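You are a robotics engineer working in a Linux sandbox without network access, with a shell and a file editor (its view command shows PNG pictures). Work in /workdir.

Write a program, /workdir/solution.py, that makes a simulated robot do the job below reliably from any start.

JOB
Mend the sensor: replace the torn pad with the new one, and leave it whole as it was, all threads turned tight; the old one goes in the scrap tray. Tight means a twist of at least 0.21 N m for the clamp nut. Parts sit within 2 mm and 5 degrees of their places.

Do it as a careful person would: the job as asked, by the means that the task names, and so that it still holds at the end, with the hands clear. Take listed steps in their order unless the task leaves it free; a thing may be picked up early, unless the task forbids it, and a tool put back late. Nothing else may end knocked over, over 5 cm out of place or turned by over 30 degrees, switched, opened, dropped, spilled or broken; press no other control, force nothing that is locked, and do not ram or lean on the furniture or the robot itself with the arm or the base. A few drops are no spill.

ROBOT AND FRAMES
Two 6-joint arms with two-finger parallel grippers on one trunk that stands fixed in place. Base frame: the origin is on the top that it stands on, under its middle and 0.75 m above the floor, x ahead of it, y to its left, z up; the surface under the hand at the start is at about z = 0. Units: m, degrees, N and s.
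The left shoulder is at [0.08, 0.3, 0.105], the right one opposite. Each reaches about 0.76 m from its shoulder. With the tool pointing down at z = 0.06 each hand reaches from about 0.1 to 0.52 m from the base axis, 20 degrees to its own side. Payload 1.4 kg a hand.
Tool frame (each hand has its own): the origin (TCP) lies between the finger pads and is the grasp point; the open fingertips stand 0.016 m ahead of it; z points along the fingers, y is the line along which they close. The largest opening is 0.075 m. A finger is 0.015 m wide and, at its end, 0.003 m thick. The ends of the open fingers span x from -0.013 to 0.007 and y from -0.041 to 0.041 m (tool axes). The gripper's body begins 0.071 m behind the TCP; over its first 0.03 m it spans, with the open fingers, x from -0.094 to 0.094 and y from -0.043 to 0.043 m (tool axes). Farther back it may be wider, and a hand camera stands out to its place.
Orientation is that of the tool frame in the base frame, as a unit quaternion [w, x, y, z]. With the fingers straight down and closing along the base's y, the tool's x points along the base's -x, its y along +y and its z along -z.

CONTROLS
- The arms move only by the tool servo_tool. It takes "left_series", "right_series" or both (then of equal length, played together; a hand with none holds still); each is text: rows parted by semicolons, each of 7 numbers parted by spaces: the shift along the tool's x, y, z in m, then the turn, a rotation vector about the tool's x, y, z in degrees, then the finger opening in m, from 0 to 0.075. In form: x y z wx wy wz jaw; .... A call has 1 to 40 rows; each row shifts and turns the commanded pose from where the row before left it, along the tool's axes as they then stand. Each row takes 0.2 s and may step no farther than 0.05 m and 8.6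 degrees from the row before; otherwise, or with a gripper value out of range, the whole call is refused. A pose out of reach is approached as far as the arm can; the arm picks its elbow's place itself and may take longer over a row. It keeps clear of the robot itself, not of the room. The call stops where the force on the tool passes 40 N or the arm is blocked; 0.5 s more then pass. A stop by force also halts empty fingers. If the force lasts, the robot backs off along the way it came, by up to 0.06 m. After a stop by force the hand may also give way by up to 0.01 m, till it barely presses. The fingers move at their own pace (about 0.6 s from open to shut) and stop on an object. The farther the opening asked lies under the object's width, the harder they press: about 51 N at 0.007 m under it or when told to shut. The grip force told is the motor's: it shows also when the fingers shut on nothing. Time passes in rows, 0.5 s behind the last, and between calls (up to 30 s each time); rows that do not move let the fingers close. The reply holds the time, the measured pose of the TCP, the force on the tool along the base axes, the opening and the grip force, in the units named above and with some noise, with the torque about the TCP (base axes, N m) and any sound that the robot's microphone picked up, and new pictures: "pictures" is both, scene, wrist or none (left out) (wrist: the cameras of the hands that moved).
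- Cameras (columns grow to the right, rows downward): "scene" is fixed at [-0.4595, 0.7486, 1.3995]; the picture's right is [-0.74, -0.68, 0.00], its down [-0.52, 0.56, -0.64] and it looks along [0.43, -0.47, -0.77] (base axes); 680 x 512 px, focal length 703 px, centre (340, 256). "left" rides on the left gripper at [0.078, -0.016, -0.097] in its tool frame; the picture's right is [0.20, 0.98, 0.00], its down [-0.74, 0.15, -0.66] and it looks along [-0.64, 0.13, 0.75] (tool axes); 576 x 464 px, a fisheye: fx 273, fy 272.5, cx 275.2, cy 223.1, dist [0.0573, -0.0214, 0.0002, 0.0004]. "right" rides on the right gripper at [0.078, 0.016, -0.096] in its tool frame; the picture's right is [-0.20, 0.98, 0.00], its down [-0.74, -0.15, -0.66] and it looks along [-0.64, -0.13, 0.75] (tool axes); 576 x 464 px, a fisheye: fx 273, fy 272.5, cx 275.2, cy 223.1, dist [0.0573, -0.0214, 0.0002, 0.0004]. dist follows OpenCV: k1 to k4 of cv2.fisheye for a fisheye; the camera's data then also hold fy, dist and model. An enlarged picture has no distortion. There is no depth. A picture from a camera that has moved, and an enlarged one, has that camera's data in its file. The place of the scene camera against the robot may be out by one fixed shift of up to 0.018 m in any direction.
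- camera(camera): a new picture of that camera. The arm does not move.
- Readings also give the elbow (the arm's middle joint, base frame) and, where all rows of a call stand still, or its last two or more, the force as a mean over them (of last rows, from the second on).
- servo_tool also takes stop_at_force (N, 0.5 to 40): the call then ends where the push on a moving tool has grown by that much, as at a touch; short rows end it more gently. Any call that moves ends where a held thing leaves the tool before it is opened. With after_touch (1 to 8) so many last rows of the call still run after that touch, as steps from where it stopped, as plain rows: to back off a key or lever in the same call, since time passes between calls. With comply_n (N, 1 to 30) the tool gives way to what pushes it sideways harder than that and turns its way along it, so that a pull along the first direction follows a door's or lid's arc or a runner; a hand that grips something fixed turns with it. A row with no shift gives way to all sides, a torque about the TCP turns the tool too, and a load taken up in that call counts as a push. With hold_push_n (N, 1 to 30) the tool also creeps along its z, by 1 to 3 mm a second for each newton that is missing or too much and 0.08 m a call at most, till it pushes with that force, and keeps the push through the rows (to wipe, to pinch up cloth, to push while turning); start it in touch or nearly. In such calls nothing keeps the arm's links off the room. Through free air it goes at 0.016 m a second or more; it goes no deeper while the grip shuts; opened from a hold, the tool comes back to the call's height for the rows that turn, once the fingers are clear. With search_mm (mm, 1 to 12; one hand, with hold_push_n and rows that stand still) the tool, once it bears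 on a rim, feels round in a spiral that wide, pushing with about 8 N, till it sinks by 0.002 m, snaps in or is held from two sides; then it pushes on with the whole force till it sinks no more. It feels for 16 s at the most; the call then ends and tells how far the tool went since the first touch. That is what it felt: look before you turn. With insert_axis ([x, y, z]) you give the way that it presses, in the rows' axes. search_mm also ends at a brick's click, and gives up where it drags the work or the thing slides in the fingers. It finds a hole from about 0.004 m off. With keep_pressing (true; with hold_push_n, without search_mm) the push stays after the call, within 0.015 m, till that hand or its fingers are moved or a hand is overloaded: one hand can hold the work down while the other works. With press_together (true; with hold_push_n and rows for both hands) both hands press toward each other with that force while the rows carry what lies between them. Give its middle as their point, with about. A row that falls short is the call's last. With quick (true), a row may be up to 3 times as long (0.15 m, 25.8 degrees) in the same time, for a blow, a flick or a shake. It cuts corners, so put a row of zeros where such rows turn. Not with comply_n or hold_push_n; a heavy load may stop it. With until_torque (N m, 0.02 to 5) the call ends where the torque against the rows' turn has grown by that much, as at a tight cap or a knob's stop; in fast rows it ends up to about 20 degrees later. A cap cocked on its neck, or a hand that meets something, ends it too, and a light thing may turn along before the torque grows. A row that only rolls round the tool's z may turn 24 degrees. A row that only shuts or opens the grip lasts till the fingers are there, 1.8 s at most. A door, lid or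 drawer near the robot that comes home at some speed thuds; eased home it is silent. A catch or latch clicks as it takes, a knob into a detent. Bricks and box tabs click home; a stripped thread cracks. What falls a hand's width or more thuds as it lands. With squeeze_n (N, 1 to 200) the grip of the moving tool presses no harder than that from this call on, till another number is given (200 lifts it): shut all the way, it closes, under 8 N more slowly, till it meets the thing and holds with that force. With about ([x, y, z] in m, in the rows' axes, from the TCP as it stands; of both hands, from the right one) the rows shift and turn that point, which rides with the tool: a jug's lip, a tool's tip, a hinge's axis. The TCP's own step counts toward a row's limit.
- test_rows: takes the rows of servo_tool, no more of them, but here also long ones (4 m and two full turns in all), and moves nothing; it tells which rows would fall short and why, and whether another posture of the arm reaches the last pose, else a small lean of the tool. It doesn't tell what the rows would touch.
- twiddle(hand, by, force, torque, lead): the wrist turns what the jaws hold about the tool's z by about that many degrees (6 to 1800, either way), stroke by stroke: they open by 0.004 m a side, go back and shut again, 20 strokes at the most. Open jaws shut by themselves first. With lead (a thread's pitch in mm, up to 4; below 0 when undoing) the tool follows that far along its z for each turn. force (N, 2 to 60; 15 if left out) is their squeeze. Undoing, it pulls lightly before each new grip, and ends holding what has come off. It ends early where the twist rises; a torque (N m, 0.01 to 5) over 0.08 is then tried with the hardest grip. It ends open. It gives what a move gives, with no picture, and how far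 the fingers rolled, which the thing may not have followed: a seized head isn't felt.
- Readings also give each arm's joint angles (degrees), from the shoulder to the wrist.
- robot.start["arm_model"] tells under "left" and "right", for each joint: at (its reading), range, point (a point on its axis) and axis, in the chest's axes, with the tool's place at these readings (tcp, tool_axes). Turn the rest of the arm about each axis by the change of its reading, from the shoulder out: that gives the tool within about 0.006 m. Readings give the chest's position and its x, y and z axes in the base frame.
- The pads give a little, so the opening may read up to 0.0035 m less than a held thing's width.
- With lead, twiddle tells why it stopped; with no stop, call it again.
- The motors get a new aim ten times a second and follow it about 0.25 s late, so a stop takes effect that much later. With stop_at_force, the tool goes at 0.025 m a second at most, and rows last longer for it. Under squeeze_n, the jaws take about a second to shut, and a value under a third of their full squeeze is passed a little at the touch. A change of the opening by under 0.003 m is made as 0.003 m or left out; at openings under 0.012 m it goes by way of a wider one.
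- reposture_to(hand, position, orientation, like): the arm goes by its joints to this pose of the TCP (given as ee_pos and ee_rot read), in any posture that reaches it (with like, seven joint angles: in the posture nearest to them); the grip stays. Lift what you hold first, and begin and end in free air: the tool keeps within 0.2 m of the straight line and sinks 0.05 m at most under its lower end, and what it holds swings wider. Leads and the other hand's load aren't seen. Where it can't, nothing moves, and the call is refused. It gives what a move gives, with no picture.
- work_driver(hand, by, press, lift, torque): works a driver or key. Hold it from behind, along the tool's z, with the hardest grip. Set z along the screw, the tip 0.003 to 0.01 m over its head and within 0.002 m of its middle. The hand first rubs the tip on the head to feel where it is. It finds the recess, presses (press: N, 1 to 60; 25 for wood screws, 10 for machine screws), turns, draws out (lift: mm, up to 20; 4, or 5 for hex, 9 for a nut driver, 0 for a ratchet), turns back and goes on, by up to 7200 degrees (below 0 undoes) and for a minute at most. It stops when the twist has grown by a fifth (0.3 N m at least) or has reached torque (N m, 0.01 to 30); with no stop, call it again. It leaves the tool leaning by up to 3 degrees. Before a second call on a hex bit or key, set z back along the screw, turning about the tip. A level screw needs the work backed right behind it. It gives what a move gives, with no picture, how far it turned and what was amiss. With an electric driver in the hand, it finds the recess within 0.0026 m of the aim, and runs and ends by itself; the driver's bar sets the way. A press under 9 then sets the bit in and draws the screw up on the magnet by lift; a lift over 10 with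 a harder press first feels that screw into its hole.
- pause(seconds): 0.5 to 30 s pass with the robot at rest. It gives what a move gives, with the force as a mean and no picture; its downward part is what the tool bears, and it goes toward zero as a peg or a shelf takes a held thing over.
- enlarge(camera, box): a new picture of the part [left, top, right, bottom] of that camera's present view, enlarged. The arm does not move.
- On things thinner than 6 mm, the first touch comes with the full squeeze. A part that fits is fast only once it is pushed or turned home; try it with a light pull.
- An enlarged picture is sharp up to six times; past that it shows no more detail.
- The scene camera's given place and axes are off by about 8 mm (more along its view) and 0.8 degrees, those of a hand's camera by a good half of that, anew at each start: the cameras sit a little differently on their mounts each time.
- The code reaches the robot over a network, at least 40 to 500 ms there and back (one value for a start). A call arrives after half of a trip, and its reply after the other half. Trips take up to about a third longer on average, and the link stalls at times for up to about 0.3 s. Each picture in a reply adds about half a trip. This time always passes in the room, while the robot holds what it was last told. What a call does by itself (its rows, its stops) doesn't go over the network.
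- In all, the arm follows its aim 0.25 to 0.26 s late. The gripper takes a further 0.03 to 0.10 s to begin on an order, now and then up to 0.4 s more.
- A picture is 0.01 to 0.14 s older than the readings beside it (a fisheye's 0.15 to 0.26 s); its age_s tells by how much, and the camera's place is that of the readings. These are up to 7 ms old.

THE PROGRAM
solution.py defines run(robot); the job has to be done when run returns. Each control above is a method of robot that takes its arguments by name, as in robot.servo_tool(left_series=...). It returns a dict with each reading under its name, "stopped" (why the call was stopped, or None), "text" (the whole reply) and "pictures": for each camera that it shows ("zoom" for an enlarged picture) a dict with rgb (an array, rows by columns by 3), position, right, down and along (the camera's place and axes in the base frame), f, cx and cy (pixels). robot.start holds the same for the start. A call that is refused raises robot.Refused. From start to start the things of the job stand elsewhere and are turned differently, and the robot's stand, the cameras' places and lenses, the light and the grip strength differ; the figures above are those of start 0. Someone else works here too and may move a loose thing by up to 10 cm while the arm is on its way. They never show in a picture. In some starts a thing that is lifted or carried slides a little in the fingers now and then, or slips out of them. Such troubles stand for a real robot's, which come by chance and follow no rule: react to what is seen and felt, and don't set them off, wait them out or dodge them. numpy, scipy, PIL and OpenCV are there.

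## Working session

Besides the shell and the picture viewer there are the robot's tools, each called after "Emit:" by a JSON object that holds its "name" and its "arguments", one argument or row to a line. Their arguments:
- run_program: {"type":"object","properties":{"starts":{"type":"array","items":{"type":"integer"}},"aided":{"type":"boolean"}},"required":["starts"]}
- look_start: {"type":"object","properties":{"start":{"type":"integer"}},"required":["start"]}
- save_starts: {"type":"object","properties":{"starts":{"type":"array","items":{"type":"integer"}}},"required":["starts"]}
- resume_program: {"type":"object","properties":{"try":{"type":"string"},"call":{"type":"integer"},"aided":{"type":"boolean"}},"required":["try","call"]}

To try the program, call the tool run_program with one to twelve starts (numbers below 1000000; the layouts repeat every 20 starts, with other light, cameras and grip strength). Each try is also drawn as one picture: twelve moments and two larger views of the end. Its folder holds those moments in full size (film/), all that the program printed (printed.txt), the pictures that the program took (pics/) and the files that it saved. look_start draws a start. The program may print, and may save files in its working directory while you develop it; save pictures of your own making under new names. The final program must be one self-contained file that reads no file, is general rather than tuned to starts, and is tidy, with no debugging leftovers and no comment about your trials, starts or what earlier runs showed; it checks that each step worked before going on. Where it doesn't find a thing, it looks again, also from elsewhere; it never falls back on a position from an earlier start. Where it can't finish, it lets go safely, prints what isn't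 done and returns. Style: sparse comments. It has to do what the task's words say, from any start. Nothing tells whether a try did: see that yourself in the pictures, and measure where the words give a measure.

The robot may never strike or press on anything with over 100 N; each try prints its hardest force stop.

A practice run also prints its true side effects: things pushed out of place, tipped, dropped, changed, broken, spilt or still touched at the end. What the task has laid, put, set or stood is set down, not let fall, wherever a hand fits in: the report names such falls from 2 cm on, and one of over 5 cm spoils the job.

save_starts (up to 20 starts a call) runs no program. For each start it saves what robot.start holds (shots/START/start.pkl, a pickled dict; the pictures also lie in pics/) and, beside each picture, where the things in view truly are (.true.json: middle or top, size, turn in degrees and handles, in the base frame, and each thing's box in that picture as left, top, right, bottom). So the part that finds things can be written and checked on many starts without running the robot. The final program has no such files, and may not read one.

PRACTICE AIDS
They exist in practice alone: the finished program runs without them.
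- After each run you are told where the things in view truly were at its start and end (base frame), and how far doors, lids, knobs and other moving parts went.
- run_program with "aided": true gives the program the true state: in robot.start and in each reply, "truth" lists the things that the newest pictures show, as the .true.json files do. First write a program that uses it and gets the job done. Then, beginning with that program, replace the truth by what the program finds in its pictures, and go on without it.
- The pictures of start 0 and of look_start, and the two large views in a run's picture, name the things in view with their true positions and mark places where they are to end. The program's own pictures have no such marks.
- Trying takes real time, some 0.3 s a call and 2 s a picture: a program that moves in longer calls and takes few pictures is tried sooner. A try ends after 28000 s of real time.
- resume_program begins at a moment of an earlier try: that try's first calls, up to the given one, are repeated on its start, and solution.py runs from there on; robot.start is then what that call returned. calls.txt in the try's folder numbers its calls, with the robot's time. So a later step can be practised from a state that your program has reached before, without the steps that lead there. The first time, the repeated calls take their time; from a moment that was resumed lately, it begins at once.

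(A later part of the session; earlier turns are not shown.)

```bash
cd /workdir && cmp solution.py dev/sol_v13.py && echo same && wc -l src/*.py && cat src/40_hand.py
```

```text
same
  109 src/10_geometry.py
  246 src/20_vision.py
   77 src/30_models.py
  168 src/35_search.py
  295 src/40_hand.py
  372 src/50_things.py
  695 src/60_job.py
 1962 total
# ---------------------------------------------------------------- one arm

JOINTS = [0, 1, 3, 4, 5, 6]
OPEN, TRAVEL = 0.075, 0.118
SLACK = np.repeat([1.5 * MM, 1.2 * DEG], 3)
STICTION = np.radians([0.7, 0.7, 0.7, 1.5, 1.5, 2.5])


class Hand:
    """Moves one arm in the frame of the table, correcting its readings by what its camera saw."""

    def __init__(self, robot, name):
        self.robot, self.name = robot, name
        start, model = robot.start, robot.start['arm_model'][name]
        chest = pose(start['chest position'], np.array(start['chest axes']).T)
        self.zero = np.radians(model['at'])[JOINTS]
        self.limits = np.radians(model['range'])[JOINTS]
        self.points = apply(chest, model['point'])[JOINTS]
        self.axes = unit(np.array(model['axis'])[JOINTS] @ chest[:3, :3].T)
        self.tool = chest @ pose(model['tcp'], Rotation.from_matrix(np.array(model['tool_axes']).T).as_matrix())
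        self.base = self.points[0, :2]
        self.errors, self.offset, self.sightings = np.zeros(10), np.zeros(6), []
        self.note(start)
        self.command, self.jaw, self.held = self.read, OPEN, None
        self.drag = {way: deque([2.5], 3) for way in (-1, 1)}
        self.roll_drag = deque([0.1], 9)
        self.home = self.facing((self.base[0] + 0.16, self.base[1] * 1.45, 0.16))
        self.lens = Picture(start['pictures'][name])
        self.given_mount = self.mount = inv(self.read) @ self.lens.given

    def note(self, reply):
        q = reply[self.name + '_ee_rot']
        self.read = pose(reply[self.name + '_ee_pos'], Rotation.from_quat([*q[1:], q[0]]).as_matrix())
        self.width, self.squeeze = reply[self.name + '_width'], reply[self.name + '_grip_force']
        self.force = np.array(reply[self.name + '_contact_force'])
        self.torque = np.array(reply[self.name + '_torque'])
        return reply

    def chain(self, joints):
        """The tool's pose and the Jacobian at the TCP."""
        T, axes, points = np.eye(4), [], []
        for axis, point, turn in zip(self.axes, self.points, joints - self.zero):
            axes.append(T[:3, :3] @ axis)
            points.append(apply(T, point))
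            R = cv2.Rodrigues(axis * turn)[0]
            T = T @ pose(point - R @ point, R)
        T = T @ self.tool
        return T, np.c_[np.cross(axes, T[:3, 3] - np.array(points)), axes].T

    def azimuth(self, T):
        return np.arctan2(*(T[:2, 3] - self.base)[::-1]) / DEG

    def room(self, T):
        """How far the wrist keeps from the arm's base."""
        return np.linalg.norm(apply(T, [0, 0, -0.19])[:2] - self.base)

    def facing(self, p, roll=0.0):
        """Fingers down at a point, with the wrist turned from its middle by roll."""
        return downward(p, self.azimuth(pose(p)) + roll)

    def solve(self, T):
        """The joint angles for a pose, or those that come nearest to it."""
        joints, tried = self.zero.copy(), []
        joints[0] = self.azimuth(T) * DEG * np.sign(self.axes[0, 2])
        joints[5] = wrap(heading(T) - self.azimuth(T)) * DEG * np.sign(self.axes[5, 2])
        for _ in range(30):
            now, J = self.chain(joints)
            miss = difference(T, now)
            tried.append((abs(miss).max(), joints))
            if abs(miss).max() < 1e-6:
                break
            step = np.linalg.solve(J.T @ J + 1e-6 * np.eye(6), J.T @ miss)
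            joints = joints + step / max(1.0, abs(step).max() / 0.4)
        return min(tried, key=lambda item: item[0])[1]

    def modelled(self, joints, errors):
        return pose(errors[6:9], yaw=errors[9] / DEG) @ self.chain(joints + errors[:6])[0]

    def corrected(self, joints):
        return displaced(self.modelled(joints, self.errors), self.offset)

    @property
    def pose(self):
        return self.corrected(self.solve(self.read))

    @property
    def aim(self):
        return self.corrected(self.solve(self.command))

    def joints_for(self, T):
        T = inv(pose(self.errors[6:9], yaw=self.errors[9] / DEG)) @ displaced(T, -self.offset)
        joints = self.solve(T)
        return joints - self.errors[:6] if gap_between(T, self.chain(joints)[0]) < 1e-5 else None

    def margin(self, T, bend=0):
        """Degrees left to the nearest joint limit, or to the least bend of the elbow."""
        joints = self.joints_for(T)
        if joints is None:
            return -90.0
        return min(*joints - self.limits[:, 0], *self.limits[:, 1] - joints, joints[2] - bend * DEG) / DEG

    def leaned(self, T, angle):
        """T with the fingers swung away from the arm's base."""
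        axis = apply(pose(yaw=self.azimuth(T)), [0, -1, 0])
        return displaced(T, np.r_[0, 0, 0, axis * angle * DEG])

    def command_for(self, T):
        """The command that brings the tool to T, leaning outward where the wrist cannot bend enough."""
        for _ in range(25):
            joints = self.joints_for(T)
            excess = 10.0 if joints is None else (joints[3] - self.limits[3, 1]) / DEG + 2
            if excess <= 0:
                break
            T = self.leaned(T, excess * 0.4 + 0.05)
        if self.margin(T) < 1.2:
            raise Retry('a place is out of the %s arm\'s reach' % self.name)
        return self.chain(joints)[0]

    def learn(self, picture, T, place):
        """Refit the joints' errors to a thing at a known place, seen at T; the rest becomes an offset."""
        seen = place @ inv(T) @ inv(self.mount)
        others = [item for item in self.sightings if abs(item[0] - picture.joints).max() > 6 * DEG]
        self.sightings = others[-11:] + [(picture.joints, seen)]
        sigma = np.repeat([1 * MM, 0.35 * DEG], 3)
        prior = np.r_[[2.5 * DEG] * 6, 15 * MM, 15 * MM, 2 * MM, 3 * DEG]

        def misfit(errors):
            return np.concatenate([difference(tool, self.modelled(joints, errors)) / sigma
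                                   for joints, tool in self.sightings] + [errors / prior])
        self.errors = least_squares(misfit, self.errors, x_scale=prior, max_nfev=4).x
        self.offset = difference(seen, self.modelled(picture.joints, self.errors))
        picture.pose = seen @ self.mount

    def send(self, commands, **options):
        """Play commanded poses as rows."""
        rows, last, most_turn = [], self.command, (24 if options.get('quick') else 8.4) * DEG
        for T in commands:
            x, first = untwist(inv(last) @ T), last
            n = int(max(np.linalg.norm(x[:3]) / 0.045, np.linalg.norm(x[3:]) / most_turn)) + 1
            for k in range(1, n + 1):
                row = untwist(inv(last) @ first @ twist(x * k / n))
                rows.append(' '.join('%.6f' % v for v in (*row[:3], *row[3:] / DEG, self.jaw)))
                last = first @ twist(x * k / n)
        for first in range(0, len(rows), 40):
            options[self.name + '_series'] = ';'.join(rows[first:first + 40])
            reply = self.note(self.robot.servo_tool(**options))
            self.command = self.read if reply['stopped'] else last
            if self.held and not self.gripping:
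                part, self.held = self.held, None
                part.pose, part.doubted = self.pose @ part.hold, True
                raise Retry('the %s slipped out of the fingers' % part.name)
            if reply['stopped']:
                raise Retry('the %s arm was stopped: %s' % (self.name, reply['stopped']))

    @property
    def gripping(self):
        return self.width > self.jaw + 0.6 * MM and self.squeeze > 3

    def line(self, start, goal, step):
        """Poses along a line that bends round the arm's base; the wrist turns the way that its joint allows."""
        first, last = (pose(yaw=-self.azimuth(T)) @ pose(R=T[:3, :3]) for T in (start, goal))
        roll = heading(last) - heading(first)
        lean = untwist(inv(pose(yaw=roll) @ first) @ last)[3:]
        shift, nearest = (goal - start)[:3, 3], min(0.2, self.room(start), self.room(goal))
        n = int(max(np.linalg.norm(shift) / step, np.hypot(roll, np.linalg.norm(lean) / DEG) / 7.5)) + 1
        path = []
        for k in np.arange(1, n + 1) / n:
            p = start[:3, 3] + shift * k
            T = pose(p, yaw=self.azimuth(pose(p)) + roll * k) @ first @ twist(np.r_[0, 0, 0, lean * k])
            for _ in range(3):
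                T[:2, 3] += unit(p[:2] - self.base) * max(nearest - self.room(T), 0.0)
            path.append(T)
        return path

    def follow(self, path, **options):
        self.send([self.command_for(T) for T in path], **options)

    def move(self, goal, step=0.03, rest=2, raised=lambda T: T):
        """Move through free air. What the arm then lacks, beyond its slack, is booked to the command."""
        shift = difference(goal, self.aim)[:3]
        self.follow([raised(T) for T in self.line(self.aim, goal, step)] + [goal] * rest)
        lag = untwist(inv(self.command) @ self.read)
        self.command = self.command @ twist(lag - np.clip(lag, -SLACK, SLACK))
        if abs(shift[2]) > max(0.008, 2 * np.hypot(*shift[:2])):
            self.drag[np.sign(shift[2])].append(-np.sign(shift[2]) * self.force[2])

    def travel(self, goal, floor=lambda T: TRAVEL):
        """Straight up, across no lower than floor tells for each pose, and straight down."""
        def raised(T):
            return lifted(T, max(floor(T) - T[2, 3], 0))
        if np.linalg.norm(difference(goal, self.aim) * [1, 1, 0, 0.05, 0.05, 0.05]) > 0.02:
            if floor(self.aim) > self.aim[2, 3] + 3 * MM:
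                self.move(raised(self.aim), 0.008, 1)
            self.move(raised(goal), 0.02 if self.held else 0.03, 2, raised)
            if goal[2, 3] >= floor(goal):
                return
        self.move(goal, 0.008)

    def withdraw(self):
        if np.linalg.norm((self.aim - self.home)[:3, 3]) > 0.04:
            self.travel(self.home)

    def nudge(self, x):
        """Shift and turn the command by x, given in the table's axes."""
        goal = displaced(self.aim, x)
        self.follow(self.line(self.aim, goal, 0.003) + [goal])

    def settle(self, T, within=0.5 * MM, tries=6):
        """Close in on T against the joints' friction, but not against something under the fingers."""
        for _ in range(tries):
            x = difference(T, self.pose)
            if self.force[2] > np.median(self.drag[-1]) + 9:
                self.nudge([0, 0, np.clip(-x[2], 0.003, 0.008), 0, 0, 0])
                break
            if np.linalg.norm(x[:3]) < within and np.linalg.norm(x[3:]) < 0.3 * DEG + within * 8:
                break
            if np.linalg.norm(difference(self.aim, self.pose)[:3]) > 10 * MM:
                raise Retry('the %s hand met something' % self.name)
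            self.nudge(x * 0.9)

    def close_in(self, T):
        """Come to T as if from above, so that friction holds each joint back as it will on the way down."""
        goal = displaced(self.aim, difference(T, self.pose))
        joints, above = (self.solve(self.command_for(lifted(goal, dz))) for dz in (0, 3 * MM))
        away = above + np.where(above > joints - 0.03 * DEG, STICTION, -STICTION)
        away = np.clip(away, self.limits[:, 0] + DEG, self.limits[:, 1] - DEG)
        self.send([self.chain(joints + (away - joints) * k)[0] for k in (0.5, 1, 1, 0.6, 0.3, 0.1, 0, 0)])

    def feel(self, way, limit, step=2 * MM):
        """Go up (1) or down (-1) until something holds the hand back; tells whether it did."""
        start, behind = self.pose[2, 3], 0.0
        while way * (self.pose[2, 3] - start) < limit:
            z = self.pose[2, 3]
            self.nudge([0, 0, way * step, 0, 0, 0])
            behind = max(behind + step - way * (self.pose[2, 3] - z), 0.0)
            if behind > 8 * MM or behind > 1.2 * MM and -way * self.force[2] > np.median(self.drag[way]) + 4:
                return True
        return False

    def wiggle(self, centre, radius):
        """Rub a circle round a pose, turning to and fro, at the present height."""
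        centre = lifted(centre, self.aim[2, 3] - centre[2, 3])
        path = [displaced(centre, radius * np.array([np.cos(a), np.sin(a), 0, 0, 0, 14 * np.sin(0.6 * a)]))
                for a in np.arange(14) * np.pi / 4]
        self.follow(path + [centre, centre])

    def relax(self):
        """Take the sideways strain off what the hand holds."""
        self.nudge(difference(self.pose, self.aim) * [0.7, 0.7, 0.4, 0.5, 0.5, 0.5])

    def viewpoint(self, point, height=0.16):
        """A tool pose from which the camera has a free view of a point."""
        azimuth, distance = self.azimuth(pose(point)), np.linalg.norm(point[:2] - self.base)
        radius = np.clip(distance - 0.02, 0.17, 0.35)
        lean = np.arctan2(distance - radius + 0.08, height + 0.1 - point[2]) / DEG - 27
        return self.leaned(self.facing(apply(pose((*self.base, 0), yaw=azimuth), [radius, 0, height])), max(lean, 0))

    def grip(self, jaw):
        self.jaw = jaw
        self.send([self.command])

    def look(self, point=None, radius=None):
        """A picture from the hand's camera, enlarged to the surroundings of a point if one is given."""
        if point is None:
            data = self.robot.camera(camera=self.name)['pictures'][self.name]
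        else:
            P = apply(inv(self.pose @ self.mount), point)
            half = np.clip(self.lens.f[0] * radius / np.linalg.norm(P), 50, 180)
            middle = np.clip(self.lens.project(P), half, self.lens.size - half)
            box = [int(v) for v in (*(middle - half), *(middle + half))]
            data = self.robot.enlarge(camera=self.name, box=box)['pictures']['zoom']
        return self.prepare(data)

    def prepare(self, data):
        picture = Picture(data)
        picture.joints = self.solve(self.read)
        picture.pose = self.corrected(picture.joints) @ self.mount
        for hull in (on_finger(FINGER_HULL, -1, self.width), on_finger(FINGER_HULL, 1, self.width), GRIPPER_HULL):
            picture.block(apply(inv(self.mount), np.array(hull) * MM))
        return picture

    def find_fingers(self):
        """Tell from the fingers' outlines how the camera sits on the hand."""
        picture = self.look(apply(self.pose, [0, 0, 0.005]), 0.06)
        picture.blocked[:] = 0
        model, guess = finger_model(self.width), inv(self.given_mount)
        shifts = np.array(list(product((-10, 0, 10), range(-14, 15, 7), (-10, 0, 10)))) * MM
        rough = [Match(picture, model, guess @ pose(x), spread(8, 8, 0.05, 0.05), (32, 16, 7, 3)) for x in shifts]
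        match = Match(picture, model, max(rough, key=lambda m: m.count).T, spread(3, 3, 0.3, 0.3), (4, 2, 2))
        if match.quality < 0.7:
            return False
        self.mount = inv(match.T)
        return True
```

```bash
cd /workdir && sed -n 1,420p src/60_job.py
```

```text
# ---------------------------------------------------------------- the job

LOOKOUTS = [np.array([x, y, 0.0]) for x in (0.2, 0.36) for y in (0, 0.17, -0.17, 0.34, -0.34, 0.48, -0.48)]
GRID = np.moveaxis(np.mgrid[0:400, -440:440], 0, -1) * CELL
NUT_OPEN, NUT_LIGHT, NUT_FIRM = 0.046, 0.025, 0.018
FREE_TURNS, TIGHT = 5.7, 0.42


class Job:
    def __init__(self, robot):
        self.hands = [Hand(robot, name) for name in ('left', 'right')]
        self.frame, self.nuts, self.old, self.new = Frame(), [Nut(-1), Nut(1)], Pad(torn=True), Pad(torn=False)
        self.sensor, self.tray = Sensor(self.frame, self.nuts), Tray()
        self.things = [self.sensor, self.tray, self.frame, *self.nuts, self.old, self.new]
        self.bare, self.checked = np.zeros(GRID.shape[:2], bool), False

    def place(self, thing):
        return self.sensor.pose @ thing.seat if thing.seated else thing.pose

    def holder(self, part):
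        return next((hand for hand in self.hands if hand.held is part), None)

    def lying(self, but=None):
        return [thing for thing in self.things
                if thing is not but and thing.pose is not None and not thing.seated and not self.holder(thing)]

    @staticmethod
    def nearest(hands, T):
        return sorted(hands, key=lambda hand: np.linalg.norm(T[:2, 3] - hand.base))

    def go(self, hand, goal):
        for other in self.hands:
            if other is not hand:
                other.withdraw()
        hand.travel(goal, lambda T: self.floor(hand.held, T))

    def floor(self, part, T):
        """The least height for a travelling hand. A part is carried low, except over the sensor."""
        if part is None:
            return TRAVEL
        P = apply(inv(self.sensor.pose) @ T, np.vstack([apply(part.hold, part.shape.corners()), WRIST]))
        return T[2, 3] + (np.interp(BODY.distance(P[:, :2]), [0.035, 0.075], [0.084, 0.042]) - P[:, 2]).max()

    # ------------------------------------------------------------ looking

    def look(self, hand, thing=None, guess=None, doubt=0):
        picture = hand.look() if guess is None else hand.look(thing.middle(guess), thing.view + doubt * MM)
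        if hand.held and hand.held is not thing:
            picture.block(apply(inv(hand.mount) @ hand.held.hold, hand.held.shape.corners()), 8)
        for part in filter(lambda other: isinstance(other, Part), self.lying()):
            if thing is self.tray and part.lies_on(thing) or thing is self.sensor and self.in_the_way(part):
                picture.block(apply(inv(picture.pose) @ part.pose, part.shape.corners()), 8)
        if isinstance(thing, Part) and not thing.seated and thing is not hand.held:
            picture.screens.append((inv(self.sensor.pose) @ picture.pose, self.sensor.screen(thing)))
        return picture

    def hidden(self, part, T, camera):
        """The share of a part at T that lies behind the sensor for a camera."""
        P, eye = apply(inv(self.sensor.pose) @ T, part.shape.corners()), (inv(self.sensor.pose) @ camera)[:3, 3]
        return self.sensor.shape.hides(P, eye, -3 * MM).mean() if P[:, 2].mean() < 0.035 else 0.0

    def see(self, hand, thing, guess, doubt):
        picture = self.look(hand, thing, guess, doubt)
        return picture, thing.measure(picture, guess, doubt)

    def spot(self, hand, thing, guess, doubt):
        """The picture and the thing's pose in it, if it shows the thing at a likely place."""
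        picture, T = self.see(hand, thing, guess, doubt)
        return (picture, T) if T is not None and self.is_likely(thing, picture.pose @ T) else None

    def survey(self, hand, view, thing=None):
        """Take a wide picture and note where the table is bare."""
        self.go(hand, view)
        picture = self.look(hand, thing)
        if hand.sightings:
            plan = Plan(picture, 0.0)
            ij = ((plan.xy - GRID[0, 0]) / CELL).round().astype(int)
            known = plan.seen & ((ij >= 0) & (ij < self.bare.shape)).all(-1)
            self.bare[tuple(ij[known].T)] = plan.bare()[known]
        return picture

    def views(self, hand, point, height):
        """Poses that show a point from the front and from either side."""
        front = hand.viewpoint(point, height)
        return [front] + [T for T in (front @ pose(yaw=-75), front @ pose(yaw=75)) if self.ease(hand, T, lift=0.0) > 0]

    def search(self, thing, near, hands):
        """Look from one place after another, the nearest first."""
        for point in [near] + sorted(LOOKOUTS, key=lambda p: np.linalg.norm(p - near)):
            hand = self.nearest(hands, pose(point))[0]
            closely = point is near and isinstance(thing, Part)
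            for view in self.views(hand, point, 0.14) if closely else [hand.viewpoint(point)]:
                for guess in thing.candidates(self.survey(hand, view, thing), self.sensor):
                    seen = self.spot(hand, thing, guess, thing.rough)
                    if seen and (thing in self.nuts or isinstance(thing, Pad) and tilt_of(guess) > thing.most_tilt):
                        seen = self.confirm(hand, thing, seen[0].pose @ seen[1])
                    if seen:
                        return hand, *seen
        raise Failed('the %s is nowhere to be seen' % thing.name)

    def confirm(self, hand, part, T):
        """What seems to be a part by its outline must show at the same place in a closer view of its face."""
        def worth(view):
            camera = view @ hand.mount
            return min(abs(unit((camera - T)[:3, 3]) @ T[:3, 2]), 0.6) - self.hidden(part, T, camera)
        for view in sorted(self.views(hand, part.middle(T), TRAVEL), key=worth, reverse=True)[:2]:
            self.go(hand, view)
            seen = self.spot(hand, part, T, 12)
            if seen and np.linalg.norm(part.middle(seen[0].pose @ seen[1]) - part.middle(T)) < 0.016:
                return seen
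        return None

    def is_likely(self, thing, T):
        """Rule out a part's twin, and what only looks like it: that seems to lie far off, afloat or sunk."""
        if not isinstance(thing, Part):
            return True
        twins = [self.place(other) for other in self.things if type(other) is type(thing) and other is not thing]
        if thing in self.nuts or tilt_of(T) > thing.most_tilt:
            if T[0, 3] > 0.48 or any(np.linalg.norm((twin - T)[:2, 3]) < 0.017 for twin in twins):
                return False
        P = apply(inv(self.sensor.pose) @ T, thing.shape.corners())
        sunk = (BODY.top * (BODY.distance(P[:, :2]) < -0.012) - P[:, 2]).max()
        return sunk < 0.018 and P[:, 2].min() < (0.085 if PLATE.distance(P[:, :2]).min() < 0 else 0.03)

    def find(self, thing, near):
        hand, picture, T = self.search(thing, np.array([*near[:2], 0.0]), self.hands)
        thing.doubted = False
        if thing is self.sensor:
            return self.learn(hand, picture, T)
        thing.pose, thing.seated = way_round(picture.pose @ T, thing.pose), False
        if isinstance(thing, Part) and self.in_the_way(thing, 0.03):
            if np.linalg.norm((thing.pose - self.sensor.pose @ thing.seat)[:2, 3]) < 0.012:
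                self.go(hand, hand.facing((*thing.pose[:2, 3], TRAVEL)))
            self.inspect(hand, thing)
        if isinstance(thing, Part) and np.linalg.norm((thing.pose - self.tray.pose)[:2, 3]) < 0.14:
            self.view_tray()

    def view_tray(self):
        hand = self.nearest(self.hands, self.tray.pose)[0]
        self.go(hand, hand.viewpoint(self.tray.pose[:3, 3] * [1, 1, 0], TRAVEL))
        self.locate(hand, self.tray)
        return hand

    def learn(self, hand, picture, T):
        """Take in a sighting of the sensor: a small miss is the arm's, a large one means that it was moved."""
        known = self.sensor.pose
        T = inv(picture.pose) @ way_round(picture.pose @ T, known)
        yaw = yaw_of(picture.pose @ T)
        seen = pose((*(picture.pose[:3, 3] - apply(pose(yaw=yaw), inv(T)[:3, 3]))[:2], 0), yaw=yaw)
        limit = 0.05 if not hand.sightings else 0.02 if len(hand.sightings) < 4 else 0.01
        if known is None or np.linalg.norm(difference(seen, known) * [1, 1, 0, 0, 0, 0.12]) > limit:
            self.sensor.pose = seen
        hand.learn(picture, T, self.sensor.pose)
        return self.sensor.pose is known

    def sight(self, hand):
        """Correct the hand's pose by the sensor."""
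        for doubt in (6, 20):
            picture, T = self.see(hand, self.sensor, self.sensor.pose, doubt)
            if T is not None and self.learn(hand, picture, T):
                return
            if T is not None:
                raise Retry('the sensor has been moved')
        self.sensor.doubted = True
        raise Retry('the sensor is not where it was')

    def locate(self, hand, thing, doubts=(8, 20)):
        """Measure a thing anew where it is thought to be; tells how far off that was."""
        guess = self.place(thing)
        for doubt in doubts:
            seen = self.spot(hand, thing, guess, doubt)
            if seen:
                thing.pose, thing.doubted = seen[0].pose @ seen[1], False
                return np.linalg.norm((thing.pose - guess)[:2, 3])
        thing.pose, thing.seated, thing.doubted = guess, False, True
        raise Retry('the %s is not where it was' % thing.name)

    def inspect(self, hand, part, slack=1.0):
        """Tell by sight whether a part is in its seat."""
        self.sight(hand)
        self.locate(hand, part)
        part.seated = part.sits(inv(self.sensor.pose) @ part.pose, slack)
        return part.seated

    def check_hold(self, hand):
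        """Measure how the part lies in the fingers."""
        part = hand.held
        for doubt in (4, 12):
            _, T = self.see(hand, part, hand.pose @ part.hold, doubt)
            if T is not None:
                part.hold = hand.mount @ T
                return True
        return False

    # ------------------------------------------------------------ planning

    def clearance(self, points, part):
        """The least sideways distance (mm) of points from the things that reach up to them, the part aside."""
        solids = [(thing.pose, thing.shape) for thing in self.lying(part) if thing is not self.sensor]
        solids += [(self.sensor.pose, solid) for solid in [PLATE] + self.sensor.model().solids]
        gaps = [1.0]
        for T, solid in solids:
            low = points[points[:, 2] < apply(T, solid.corners())[:, 2].max()]
            gap = solid.distance(apply(inv(T), low)[:, :2])
            gaps += list(np.maximum(gap, -gap - TRAY_WALL * MM) if solid is self.tray.shape else gap)
        return min(gaps) / MM

    def ease(self, hand, T, part=None, lift=0.02):
        """How well the hand can work at a pose, by the play of its joints and its room; below zero it cannot."""
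        wrist = apply(T, WRIST) - [0, 0, 0.009]
        if wrist[:, 2].min() < 0 or np.hypot(*wrist[:, :2].T).min() < 0.05 or not 0.15 < hand.room(T) < 0.62:
            return -1.0
        camera = np.linalg.norm((T @ hand.mount)[:2, 3] - hand.base) / MM
        ease = min(hand.margin(T, 27) - 3, hand.margin(lifted(T, lift)) + 1, (camera - 60) / 2, 15)
        if ease <= 0 or wrist[:, 2].min() < 0.08 and self.clearance(wrist, part) < 10:
            return -1.0
        return ease / (1 + 20 * max((wrist[:, 0] - 0.39 - np.minimum(0.6 * wrist[:, 2], 0.05)).max(), 0))

    def ease_of_taking(self, hand, T, part, width):
        ease = self.ease(hand, T, part)
        if ease > 0 and not part.seated:
            fingers = np.vstack([on_finger(FINGER_HULL, side, width + spare * MM) * MM
                                 for side in (-1, 1) for spare in (2, 7, 12, 17)])
            ease = min(ease, max(self.clearance(apply(T, fingers), part), 0.1))
            ease *= 1 - 0.95 * self.hidden(part, part.pose, lifted(T, 0.03) @ hand.mount)
        for other, tried, across in part.attempts:
            ease *= 0.5 if other is hand and gap_between(T, tried) < 0.03 else 1
            ease *= 0.4 if across == width and abs(T[:3, 1] @ tried[:3, 1]) > 0.8 else 1
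        return ease

    def plan(self, part, hands, goals=()):
        """The best hand, tool pose and width for taking a part to one of the goals, or None."""
        best, choice = 0.0, None
        for grasp, width, worth in part.grasps():
            for hand in self.nearest(hands, self.place(part)):
                if 15 * worth > best:
                    ease = self.ease_of_taking(hand, self.place(part) @ grasp, part, width)
                    if goals and ease * worth > best:
                        ease = min(ease, max(self.ease(hand, goal @ grasp, part) for goal in goals))
                    if ease * worth > best:
                        best, choice = ease * worth, (hand, self.place(part) @ grasp, width)
        return choice

    def choose(self, part):
        choice = self.plan(part, self.hands)
        if choice is None:
            raise Failed('the %s is out of reach' % part.name)
        return choice

    def best_goal(self, hand, goals):
        """Of the poses for the held part, the index of the one that suits the arm best, or None."""
        tools = [goal @ inv(hand.held.hold) for goal in goals]
        eases = [self.ease(hand, T) - abs(wrap(heading(T) - hand.azimuth(T))) / 1000 for T in tools]
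        return int(np.argmax(eases)) if max(eases) > -0.5 else None

    def free_spot(self, hands, part):
        """The nearest bare place to the sensor where the hands can put a part and take it again."""
        free, cells = self.bare.copy(), np.dstack([GRID, 0 * self.bare])
        for T, shape in [(self.sensor.pose, PLATE)] + [(thing.pose, thing.shape) for thing in self.lying(part)]:
            free &= shape.distance(apply(inv(T), cells)[..., :2]) > 0.02
        room = cv2.distanceTransform(free.astype(np.uint8), cv2.DIST_L2, 5) * CELL - np.linalg.norm(part.shape.half)
        good = (room > 0.008) & (np.linalg.norm(GRID, axis=-1) > 0.18) & (GRID[..., 0] > 0.13) & (GRID[..., 0] < 0.37)
        for hand in hands:
            reach = np.linalg.norm(GRID - hand.base, axis=-1)
            good &= (reach > 0.18) & (reach < (0.34 if len(hands) == 1 else 0.43))
        cost = np.linalg.norm(GRID - self.sensor.pose[:2, 3], axis=-1) - 4 * np.minimum(room, 0.03)
        return GRID[good][cost[good].argmin()] if good.any() else None

    # ------------------------------------------------------------ handling

    def take(self, part, hand, goal, width):
        hand.jaw = width + 0.017
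        part.attempts.append((hand, goal, width))
        for height in (0.045, 0.02):
            self.go(hand, lifted(goal, height))
            if part.seated:
                self.inspect(hand, part, 1.5)
            elif self.hidden(part, part.pose, hand.pose @ hand.mount) > 0.25:
                self.sight(hand)
            else:
                self.locate(hand, part)
            goals = [self.place(part) @ grasp for grasp, across, _ in part.grasps() if across == width]
            shifts = [gap_between(T, goal) for T in goals]
            if min(shifts, default=1.0) > 0.02:
                raise Retry('the %s lies otherwise than it did' % part.name)
            goal = goals[np.argmin(shifts)]
        hand.move(goal, 0.004, 1)
        hand.settle(goal, 0.8 * MM)
        hand.grip(width - part.squeeze * MM)
        if not hand.gripping or hand.width > width + 0.8 * MM:
            hand.grip(width + 0.017)
            part.pose, part.doubted = self.place(part), True
            raise Retry('the fingers did not close on the %s' % part.name)
        caught, part.hold = self.in_the_way(part), inv(hand.pose) @ self.place(part)
        hand.held, part.seated, part.attempts = part, False, []
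        part.misses.clear()
        if caught and hand.feel(1, (part.entry + 3) * MM, 3 * MM):
            hand.wiggle(hand.aim, 1.5 * MM)
            if hand.feel(1, (part.entry + 3) * MM):
                raise Failed('the %s is stuck' % part.name)

    def fetch(self, part, hands, goals):
        """Get a part squarely into one of the hands that reaches one of the goals, putting it down if need be."""
        for _ in range(5):
            hand = self.holder(part)
            if hand in hands and self.best_goal(hand, goals) is not None:
                if part.centred:
                    return hand
                self.park(hand, [hand])
            elif hand:
                self.park(hand, self.hands)
            self.take(part, *(self.plan(part, hands, goals) or self.choose(part)))
        raise Failed('no hand can bring the %s to its place' % part.name)

    def lift(self, part):
        if not self.holder(part):
            self.take(part, *self.choose(part))
        return self.holder(part)

    def release(self, hand):
        part, hand.held = hand.held, None
        part.pose = hand.pose @ part.hold
        hand.relax()
        hand.grip(min(hand.width + 0.018, OPEN))
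        hand.move(lifted(hand.aim, 0.028), 0.005)

    def hover(self, hand, point, height):
        """Bring the held part over a point, turned as suits the arm. Gives the pose for it there, or None."""
        for lie in hand.held.lies():
            goals = [pose(point, yaw=yaw) @ lie for yaw in range(0, 360, 30)]
            best = self.best_goal(hand, goals)
            if best is not None:
                self.go(hand, lifted(goals[best], height) @ inv(hand.held.hold))
                return goals[best]
        return None

    def set_down(self, hand, point):
        """Lower the held part by touch; tells whether it came to rest at the point's height."""
        part = hand.held
        if self.hover(hand, point, 0.038) is None:
            return False
        self.check_hold(hand)
        goal = self.hover(hand, point, 0.016)
        if goal is None or not hand.feel(-1, 0.035) or (hand.pose @ part.hold - goal)[2, 3] > 0.012:
            return False
        self.release(hand)
        self.locate(hand, part)
        return True

    def find_room(self, hand, hands, part):
        """Look for bare table where all of the given hands reach a part."""
        near = np.mean([hand.home[:2, 3] for hand in hands], 0)
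        for point in sorted(LOOKOUTS, key=lambda p: np.linalg.norm(p[:2] - near))[:6]:
            spot = self.free_spot(hands, part)
            self.survey(hand, hand.viewpoint(point if spot is None else np.r_[spot, 0]))
            if spot is not None and self.free_spot(hands, part) is not None:
                return
        raise Failed('there is no room for the %s' % part.name)

    def park(self, hand, hands):
        part = hand.held
        for _ in range(4):
            if self.free_spot(hands, part) is None:
                self.find_room(hand, hands, part)
            spot = self.free_spot(hands, part)
            if self.set_down(hand, (*spot, 0)):
                return
            self.bare[np.linalg.norm(GRID - spot, axis=-1) < 0.03] = False
        raise Failed('the %s could not be set down' % part.name)

    def seats(self, part):
        """The poses in which a part fits. The frame goes back the way round that it was, if a hand can do that."""
        hand, home = self.holder(part), [self.sensor.pose @ part.seat]
        if part is self.frame and (self.best_goal(hand, home) == 0 if hand else self.plan(part, self.hands, home)):
            return [part.seat]
        return [part.seat @ pose(yaw=turn) for turn in part.turns]

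    def insert(self, part, hands):
        """Bring a part into its seat and keep hold of it."""
        seats = self.seats(part)
        goals = [self.sensor.pose @ seat for seat in seats]
        hand = self.fetch(part, hands, goals)
        seat = pose(part.aim()) @ seats[self.best_goal(hand, goals)]

        def tool(height):
            return lifted(self.sensor.pose @ seat, height * MM) @ inv(part.hold)

        def observe():
            if not self.check_hold(hand) or part.slant > part.most_slant:
                self.park(hand, [hand])
                raise Retry('the %s lies badly in the fingers' % part.name)
            self.sight(hand)
            return inv(self.sensor.pose) @ hand.pose @ part.hold

        for height in (STUD_TOP + 15 - part.seat[2, 3] / MM, part.entry + 7):
            self.go(hand, tool(height))
            observe()
        for count in range(6):
            hand.close_in(tool(part.entry + 3.5))
            corners = part.shape.corners()
            miss = apply(observe(), corners) - apply(lifted(seat, (part.entry + 3.5) * MM), corners)
            if abs(miss * [1, 1, 0.35]).max() < (0.45 + 0.08 * count) * MM:
                break
        lag = difference(hand.aim, hand.pose)
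        for rubbing in (False, True):
            if rubbing:
                hand.wiggle(displaced(tool(0), lag), 1.6 * MM)
            hand.feel(-1, (part.entry + 8) * MM, 1.5 * MM)
            seen = observe()
            if part.is_in(seen):
                return hand
            if not rubbing:
                part.misses.append((seen - part.seat)[:3, 3])
        raise Retry('the %s does not go in' % part.name)

    # ------------------------------------------------------------ threads

    def over_nut(self, hand, nut, roll, rise=0.0):
        """The hand on a nut, with the fingertips above the pad."""
        height = max(nut.seat[2, 3] / MM + nut.tip, POCKET_FLOOR + PAD_HEIGHT + 2) + TIP + rise
```

```bash
cd /workdir && sed -n 420,700p src/60_job.py
```

```text
        height = max(nut.seat[2, 3] / MM + nut.tip, POCKET_FLOOR + PAD_HEIGHT + 2) + TIP + rise
        return hand.facing((*(self.sensor.pose @ nut.seat)[:2, 3], height * MM), roll)

    def swing(self, hand, nut):
        """The widest range through which the hand can roll on a nut."""
        best, low = (0, 0), None
        for roll in range(-110, 111, 10):
            T = self.over_nut(hand, nut, roll)
            T[2, 3] = (THREAD_TOP + nut.tip + TIP) * MM
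            if self.ease(hand, T, lift=0.0) <= 0:
                low = None
            elif low is None:
                low = roll
            elif roll - low > best[1] - best[0]:
                best = low, roll
        return best

    def hand_for(self, nut):
        hands = self.nearest(self.hands, self.sensor.pose @ nut.seat)
        hand = max(hands, key=lambda hand: np.ptp(self.swing(hand, nut)))
        if np.ptp(self.swing(hand, nut)) < 30:
            raise Failed('a clamp nut is out of reach')
        return hand

    def reach_nut(self, nut, hand, way):
        """Put the open fingers round a nut, ready to undo it (way 1) or do it up (-1)."""
        first, last = self.swing(hand, nut)[::way]
        hand.jaw = NUT_OPEN
        for roll in (last, (first + last) / 2, first):
            self.go(hand, self.over_nut(hand, nut, roll, 24))
            self.sight(hand)
        hand.move(self.over_nut(hand, nut, first), 0.004)

    def stroke(self, hand, nut, end):
        """Roll the hand round a nut; if it grips, it follows the thread."""
        start = hand.aim
        roll = wrap(heading(start) - hand.azimuth(start))
        turns = (end - roll) / 360 * hand.gripping
        n, xy = int(abs(end - roll) / 12) + 1, self.place(nut)[:2, 3]
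        done = np.minimum(np.arange(1, n + 2) / n, 1)
        if hand.gripping:
            rise = turns * THREAD_PITCH * MM * done
        else:
            rise = (self.over_nut(hand, nut, end, 3.5)[2, 3] - start[2, 3]) * np.minimum(6 * done, 1)
        nut.engaged = np.clip(nut.engaged - turns, 0.0, THREAD_TURNS)
        path = [hand.facing((*xy, start[2, 3] + dz), roll + (end - roll) * k) for k, dz in zip(done, rise)]
        hand.follow(path, quick=True)

    def regrip(self, hand, nut, roll, jaw):
        if hand.gripping:
            hand.grip(NUT_OPEN)
            self.stroke(hand, nut, roll)
        self.sight(hand)
        hand.settle(self.over_nut(hand, nut, roll), 1.2 * MM, 2)
        hand.grip(jaw)
        if not 0.0255 < hand.width < 0.03:
            hand.grip(NUT_OPEN)
            nut.pose, nut.doubted = self.place(nut), True
            raise Retry('the fingers did not close on a clamp nut')

    def comes_off(self, hand, nut):
        """Pull lightly on a nut. If it is free, it stays in the hand."""
        aim, nut.pose, nut.hold = hand.aim, self.place(nut), inv(hand.pose) @ self.place(nut)
        if hand.feel(1, 0.007):
            hand.follow([aim, aim])
            return False
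        hand.held, nut.seated, nut.engaged = nut, False, 0.0
        return True

    def undo(self, nut, hand):
        first, last = self.swing(hand, nut)
        self.reach_nut(nut, hand, 1)
        nut.tight = False
        for count in range(int(12 * 360 / (last - first))):
            self.regrip(hand, nut, first, NUT_LIGHT if count else NUT_FIRM)
            self.stroke(hand, nut, last)
            if nut.engaged < 0.2 and self.comes_off(hand, nut):
                return
        raise Failed('a clamp nut does not come off')

    def start_thread(self, nut, hand):
        """Give a nut its first turn on the stud, and try whether it has caught."""
        last, first = self.swing(hand, nut)
        self.stroke(hand, nut, last)
        while nut.engaged < 0.25:
            self.regrip(hand, nut, first, NUT_LIGHT)
            self.stroke(hand, nut, last)
        if self.comes_off(hand, nut):
            raise Retry('a clamp nut did not catch its thread')

    def do_up(self, nut, hand):
        """Run a nut down with a light grip, then tighten it in small steps with a firm one."""
        last, first = self.swing(hand, nut)
        while nut.engaged < FREE_TURNS - 0.05:
            self.regrip(hand, nut, first, NUT_LIGHT)
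            self.stroke(hand, nut, max(last, first - (FREE_TURNS - nut.engaged) * 360))
            if hand.torque[2] > np.median(hand.roll_drag) + 0.2 and len(hand.roll_drag) > 3:
                break
            hand.roll_drag.append(hand.torque[2])
        for _ in range(int(720 / (first - last)) + 1):
            self.regrip(hand, nut, first, NUT_FIRM)
            roll, twisting = first, 0.0
            while roll > last and twisting < TIGHT:
                roll -= 4 if twisting > 0.1 else 10
                self.stroke(hand, nut, roll)
                twisting = hand.torque[2] - np.median(hand.roll_drag)
            if twisting >= TIGHT:
                return
        raise Failed('a clamp nut does not get tight')

    # ------------------------------------------------------------ steps

    def wake(self, hand):
        """Tell how the hand's camera sits, and how the arm's readings err."""
        for point in sorted(LOOKOUTS, key=lambda p: np.linalg.norm(p[:2] - hand.base))[:5]:
            if hand.find_fingers():
                break
            self.go(hand, hand.viewpoint(point))
        else:
            raise Failed('the %s camera does not show the fingers' % hand.name)
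        between = np.r_[np.mean([hand.base for hand in self.hands], 0) + [0.2, 0], 0]
        self.learn(*self.search(self.sensor, between if self.sensor.pose is None else self.sensor.pose[:3, 3], [hand]))
        for roll in (-55, 55):
            self.go(hand, hand.viewpoint(self.sensor.middle(self.sensor.pose), 0.135) @ pose(yaw=roll))
            self.sight(hand)

    def prepare(self):
        for hand in self.hands:
            hand.withdraw()
        for hand in self.hands:
            if len(hand.sightings) < 3:
                self.wake(hand)
        for thing, hand in ((self.tray, self.hands[1]), (self.new, self.hands[0])):
            if thing.pose is None:
                self.find(thing, hand.base + [0.27, 0])

    def in_the_way(self, part, margin=0.003):
        if part.seated or self.holder(part):
            return True
        return PLATE.distance(apply(inv(self.sensor.pose) @ part.pose, part.shape.corners())[:, :2]).min() < margin

    def piled(self):
        """The parts that have come to lie on others or, save the torn pad, in the tray; the topmost first."""
        loose = self.lying(self.sensor)
        pairs = [(part, other) for part, other in permutations(loose, 2)
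                 if part is not self.tray and (part, other) != (self.old, self.tray) and part.lies_on(other)]
        return sorted((part for part, _ in pairs), key=lambda part: any(part is other for _, other in pairs))

    def set_aside(self, part):
        if not self.holder(part):
            screwed = part.seated and part in self.nuts
            hand = self.hand_for(part) if screwed else self.choose(part)[0]
            self.find_room(hand, [hand], part)
            if screwed:
                self.undo(part, hand)
        hand = self.lift(part)
        self.park(hand, [hand])

    def scrapped(self):
        return not (self.old.seated or self.holder(self.old)) and \
            self.tray.shape.distance(apply(inv(self.tray.pose), self.old.pose[:3, 3])[:2]) < -0.022

    def scrap(self, pad):
        lies = [pose(), pad.resting(pad.pose)] if pad.tipped else [pose()]
        floor = lifted(self.tray.pose, TRAY_FLOOR * MM)
        hand = self.fetch(pad, self.hands, [floor @ pose(yaw=yaw) @ lie for lie in lies for yaw in range(0, 360, 45)])
        self.hover(hand, (*self.tray.pose[:2, 3], TRAY_FLOOR * MM), 0.038)
        if self.locate(hand, self.tray) > 0.025:
            raise Retry('the tray has been moved')
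        if not self.set_down(hand, (*self.tray.pose[:2, 3], TRAY_FLOOR * MM)):
            raise Retry('the torn pad did not get down to the floor of the tray')
        self.locate(self.view_tray(), pad)

    def fit(self, part):
        hand = self.insert(part, self.hands)
        self.release(hand)
        part.seated = part.doubted = True
        if not self.inspect(hand, part):
            raise Retry('the %s is not in its seat' % part.name)

    def fasten(self, nut):
        hand = self.hand_for(nut)
        if nut.seated:
            self.reach_nut(nut, hand, -1)
            self.regrip(hand, nut, self.swing(hand, nut)[1], NUT_LIGHT)
            hand.feel(-1, 0.005, 1.5 * MM)
        else:
            nut.engaged = 0.0
            self.insert(nut, [hand])
            hand.held, nut.seated = None, True
        if nut.engaged < 0.7:
            self.start_thread(nut, hand)
        self.do_up(nut, hand)
        hand.nudge([0, 0, 0, 0, 0, difference(hand.pose, hand.aim)[5]])
        hand.grip(NUT_OPEN)
        hand.move(lifted(hand.aim, 0.024), 0.005)
        nut.engaged = THREAD_TURNS
        if not self.inspect(hand, nut):
            raise Failed('a clamp nut jammed before it was down')
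        nut.tight = True

    def check(self):
        """Look the finished work over."""
        self.locate(self.view_tray(), self.old)
        hand = self.nearest(self.hands, self.sensor.pose)[0]
        self.go(hand, hand.viewpoint(self.sensor.middle(self.sensor.pose), 0.125))
        self.inspect(hand, self.new, 1.5)
        self.checked = True

    def pending(self):
        """The steps that are left, in their order."""
        if self.new.pose is None:
            return [('find the parts and mend the sensor', self.prepare)]
        above = [*self.nuts, self.frame] if not self.new.seated else [] if self.frame.seated else self.nuts
        steps = [('lay the %s on the table' % part.name, self.set_aside, part) for part in self.piled()]
        steps += [('take off the ' + part.name, self.set_aside, part) for part in above if self.in_the_way(part)]
        steps += [('stand up the ' + part.name, self.set_aside, part) for part in (self.new, *self.nuts) if part.tipped]
        if not self.scrapped():
            steps.append(('put the torn pad in the tray', self.scrap, self.old))
        for part in (self.new, self.frame):
            if not part.seated or part in above:
                steps.append(('fit the ' + part.name, self.fit, part))
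        for nut in self.nuts:
            if above or not nut.tight:
                steps.append(('tighten the ' + nut.name, self.fasten, nut))
        if steps or not self.checked:
            self.checked = False
            steps.append(('check the work', self.check))
        held = [hand.held for hand in self.hands if hand.held and hand.held not in steps[0]]
        return [('put down the ' + part.name, self.set_aside, part) for part in held] + steps

    def recover(self):
        """Free the fingers of a nut that is on its stud, and find what has gone astray."""
        for hand in self.hands:
            if hand.gripping and not hand.held:
                hand.grip(min(hand.width + 0.018, OPEN))
        for thing in self.things:
            if thing.doubted:
                self.find(thing, thing.pose[:2, 3])

    def leave(self):
        """Lay down what is still held and take the hands away."""
        for hand in self.hands:
            for action in (lambda: hand.held and self.park(hand, [hand]),
                           lambda: hand.held and hand.feel(-1, 0.2, 4 * MM) and self.release(hand),
                           lambda: hand.held or hand.grip(min(max(hand.jaw, hand.width + 0.018 * hand.gripping), OPEN)),
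                           hand.withdraw):
                try:
                    action()
                except Exception as trouble:
                    print('While leaving:', trouble)

    def mend(self):
        tries = Counter()
        try:
            while self.pending():
                try:
                    self.recover()
                    for words, step, *things in self.pending()[:1]:
                        tries[words] += 1
                        if tries[words] > 14:
                            raise Failed('a step went wrong again and again')
                        step(*things)
                except Retry as trouble:
                    print('Looking again:', trouble)
                    tries[None] += 1
                    if tries[None] > 40:
                        raise Failed('too much went wrong')
            print('The sensor is mended.')
        except Exception as trouble:
            print('Gave up: %s. Not done: %s.' % (trouble, ', '.join(step[0] for step in self.pending())))
        self.leave()


def run(robot):
    Job(robot).mend()
```

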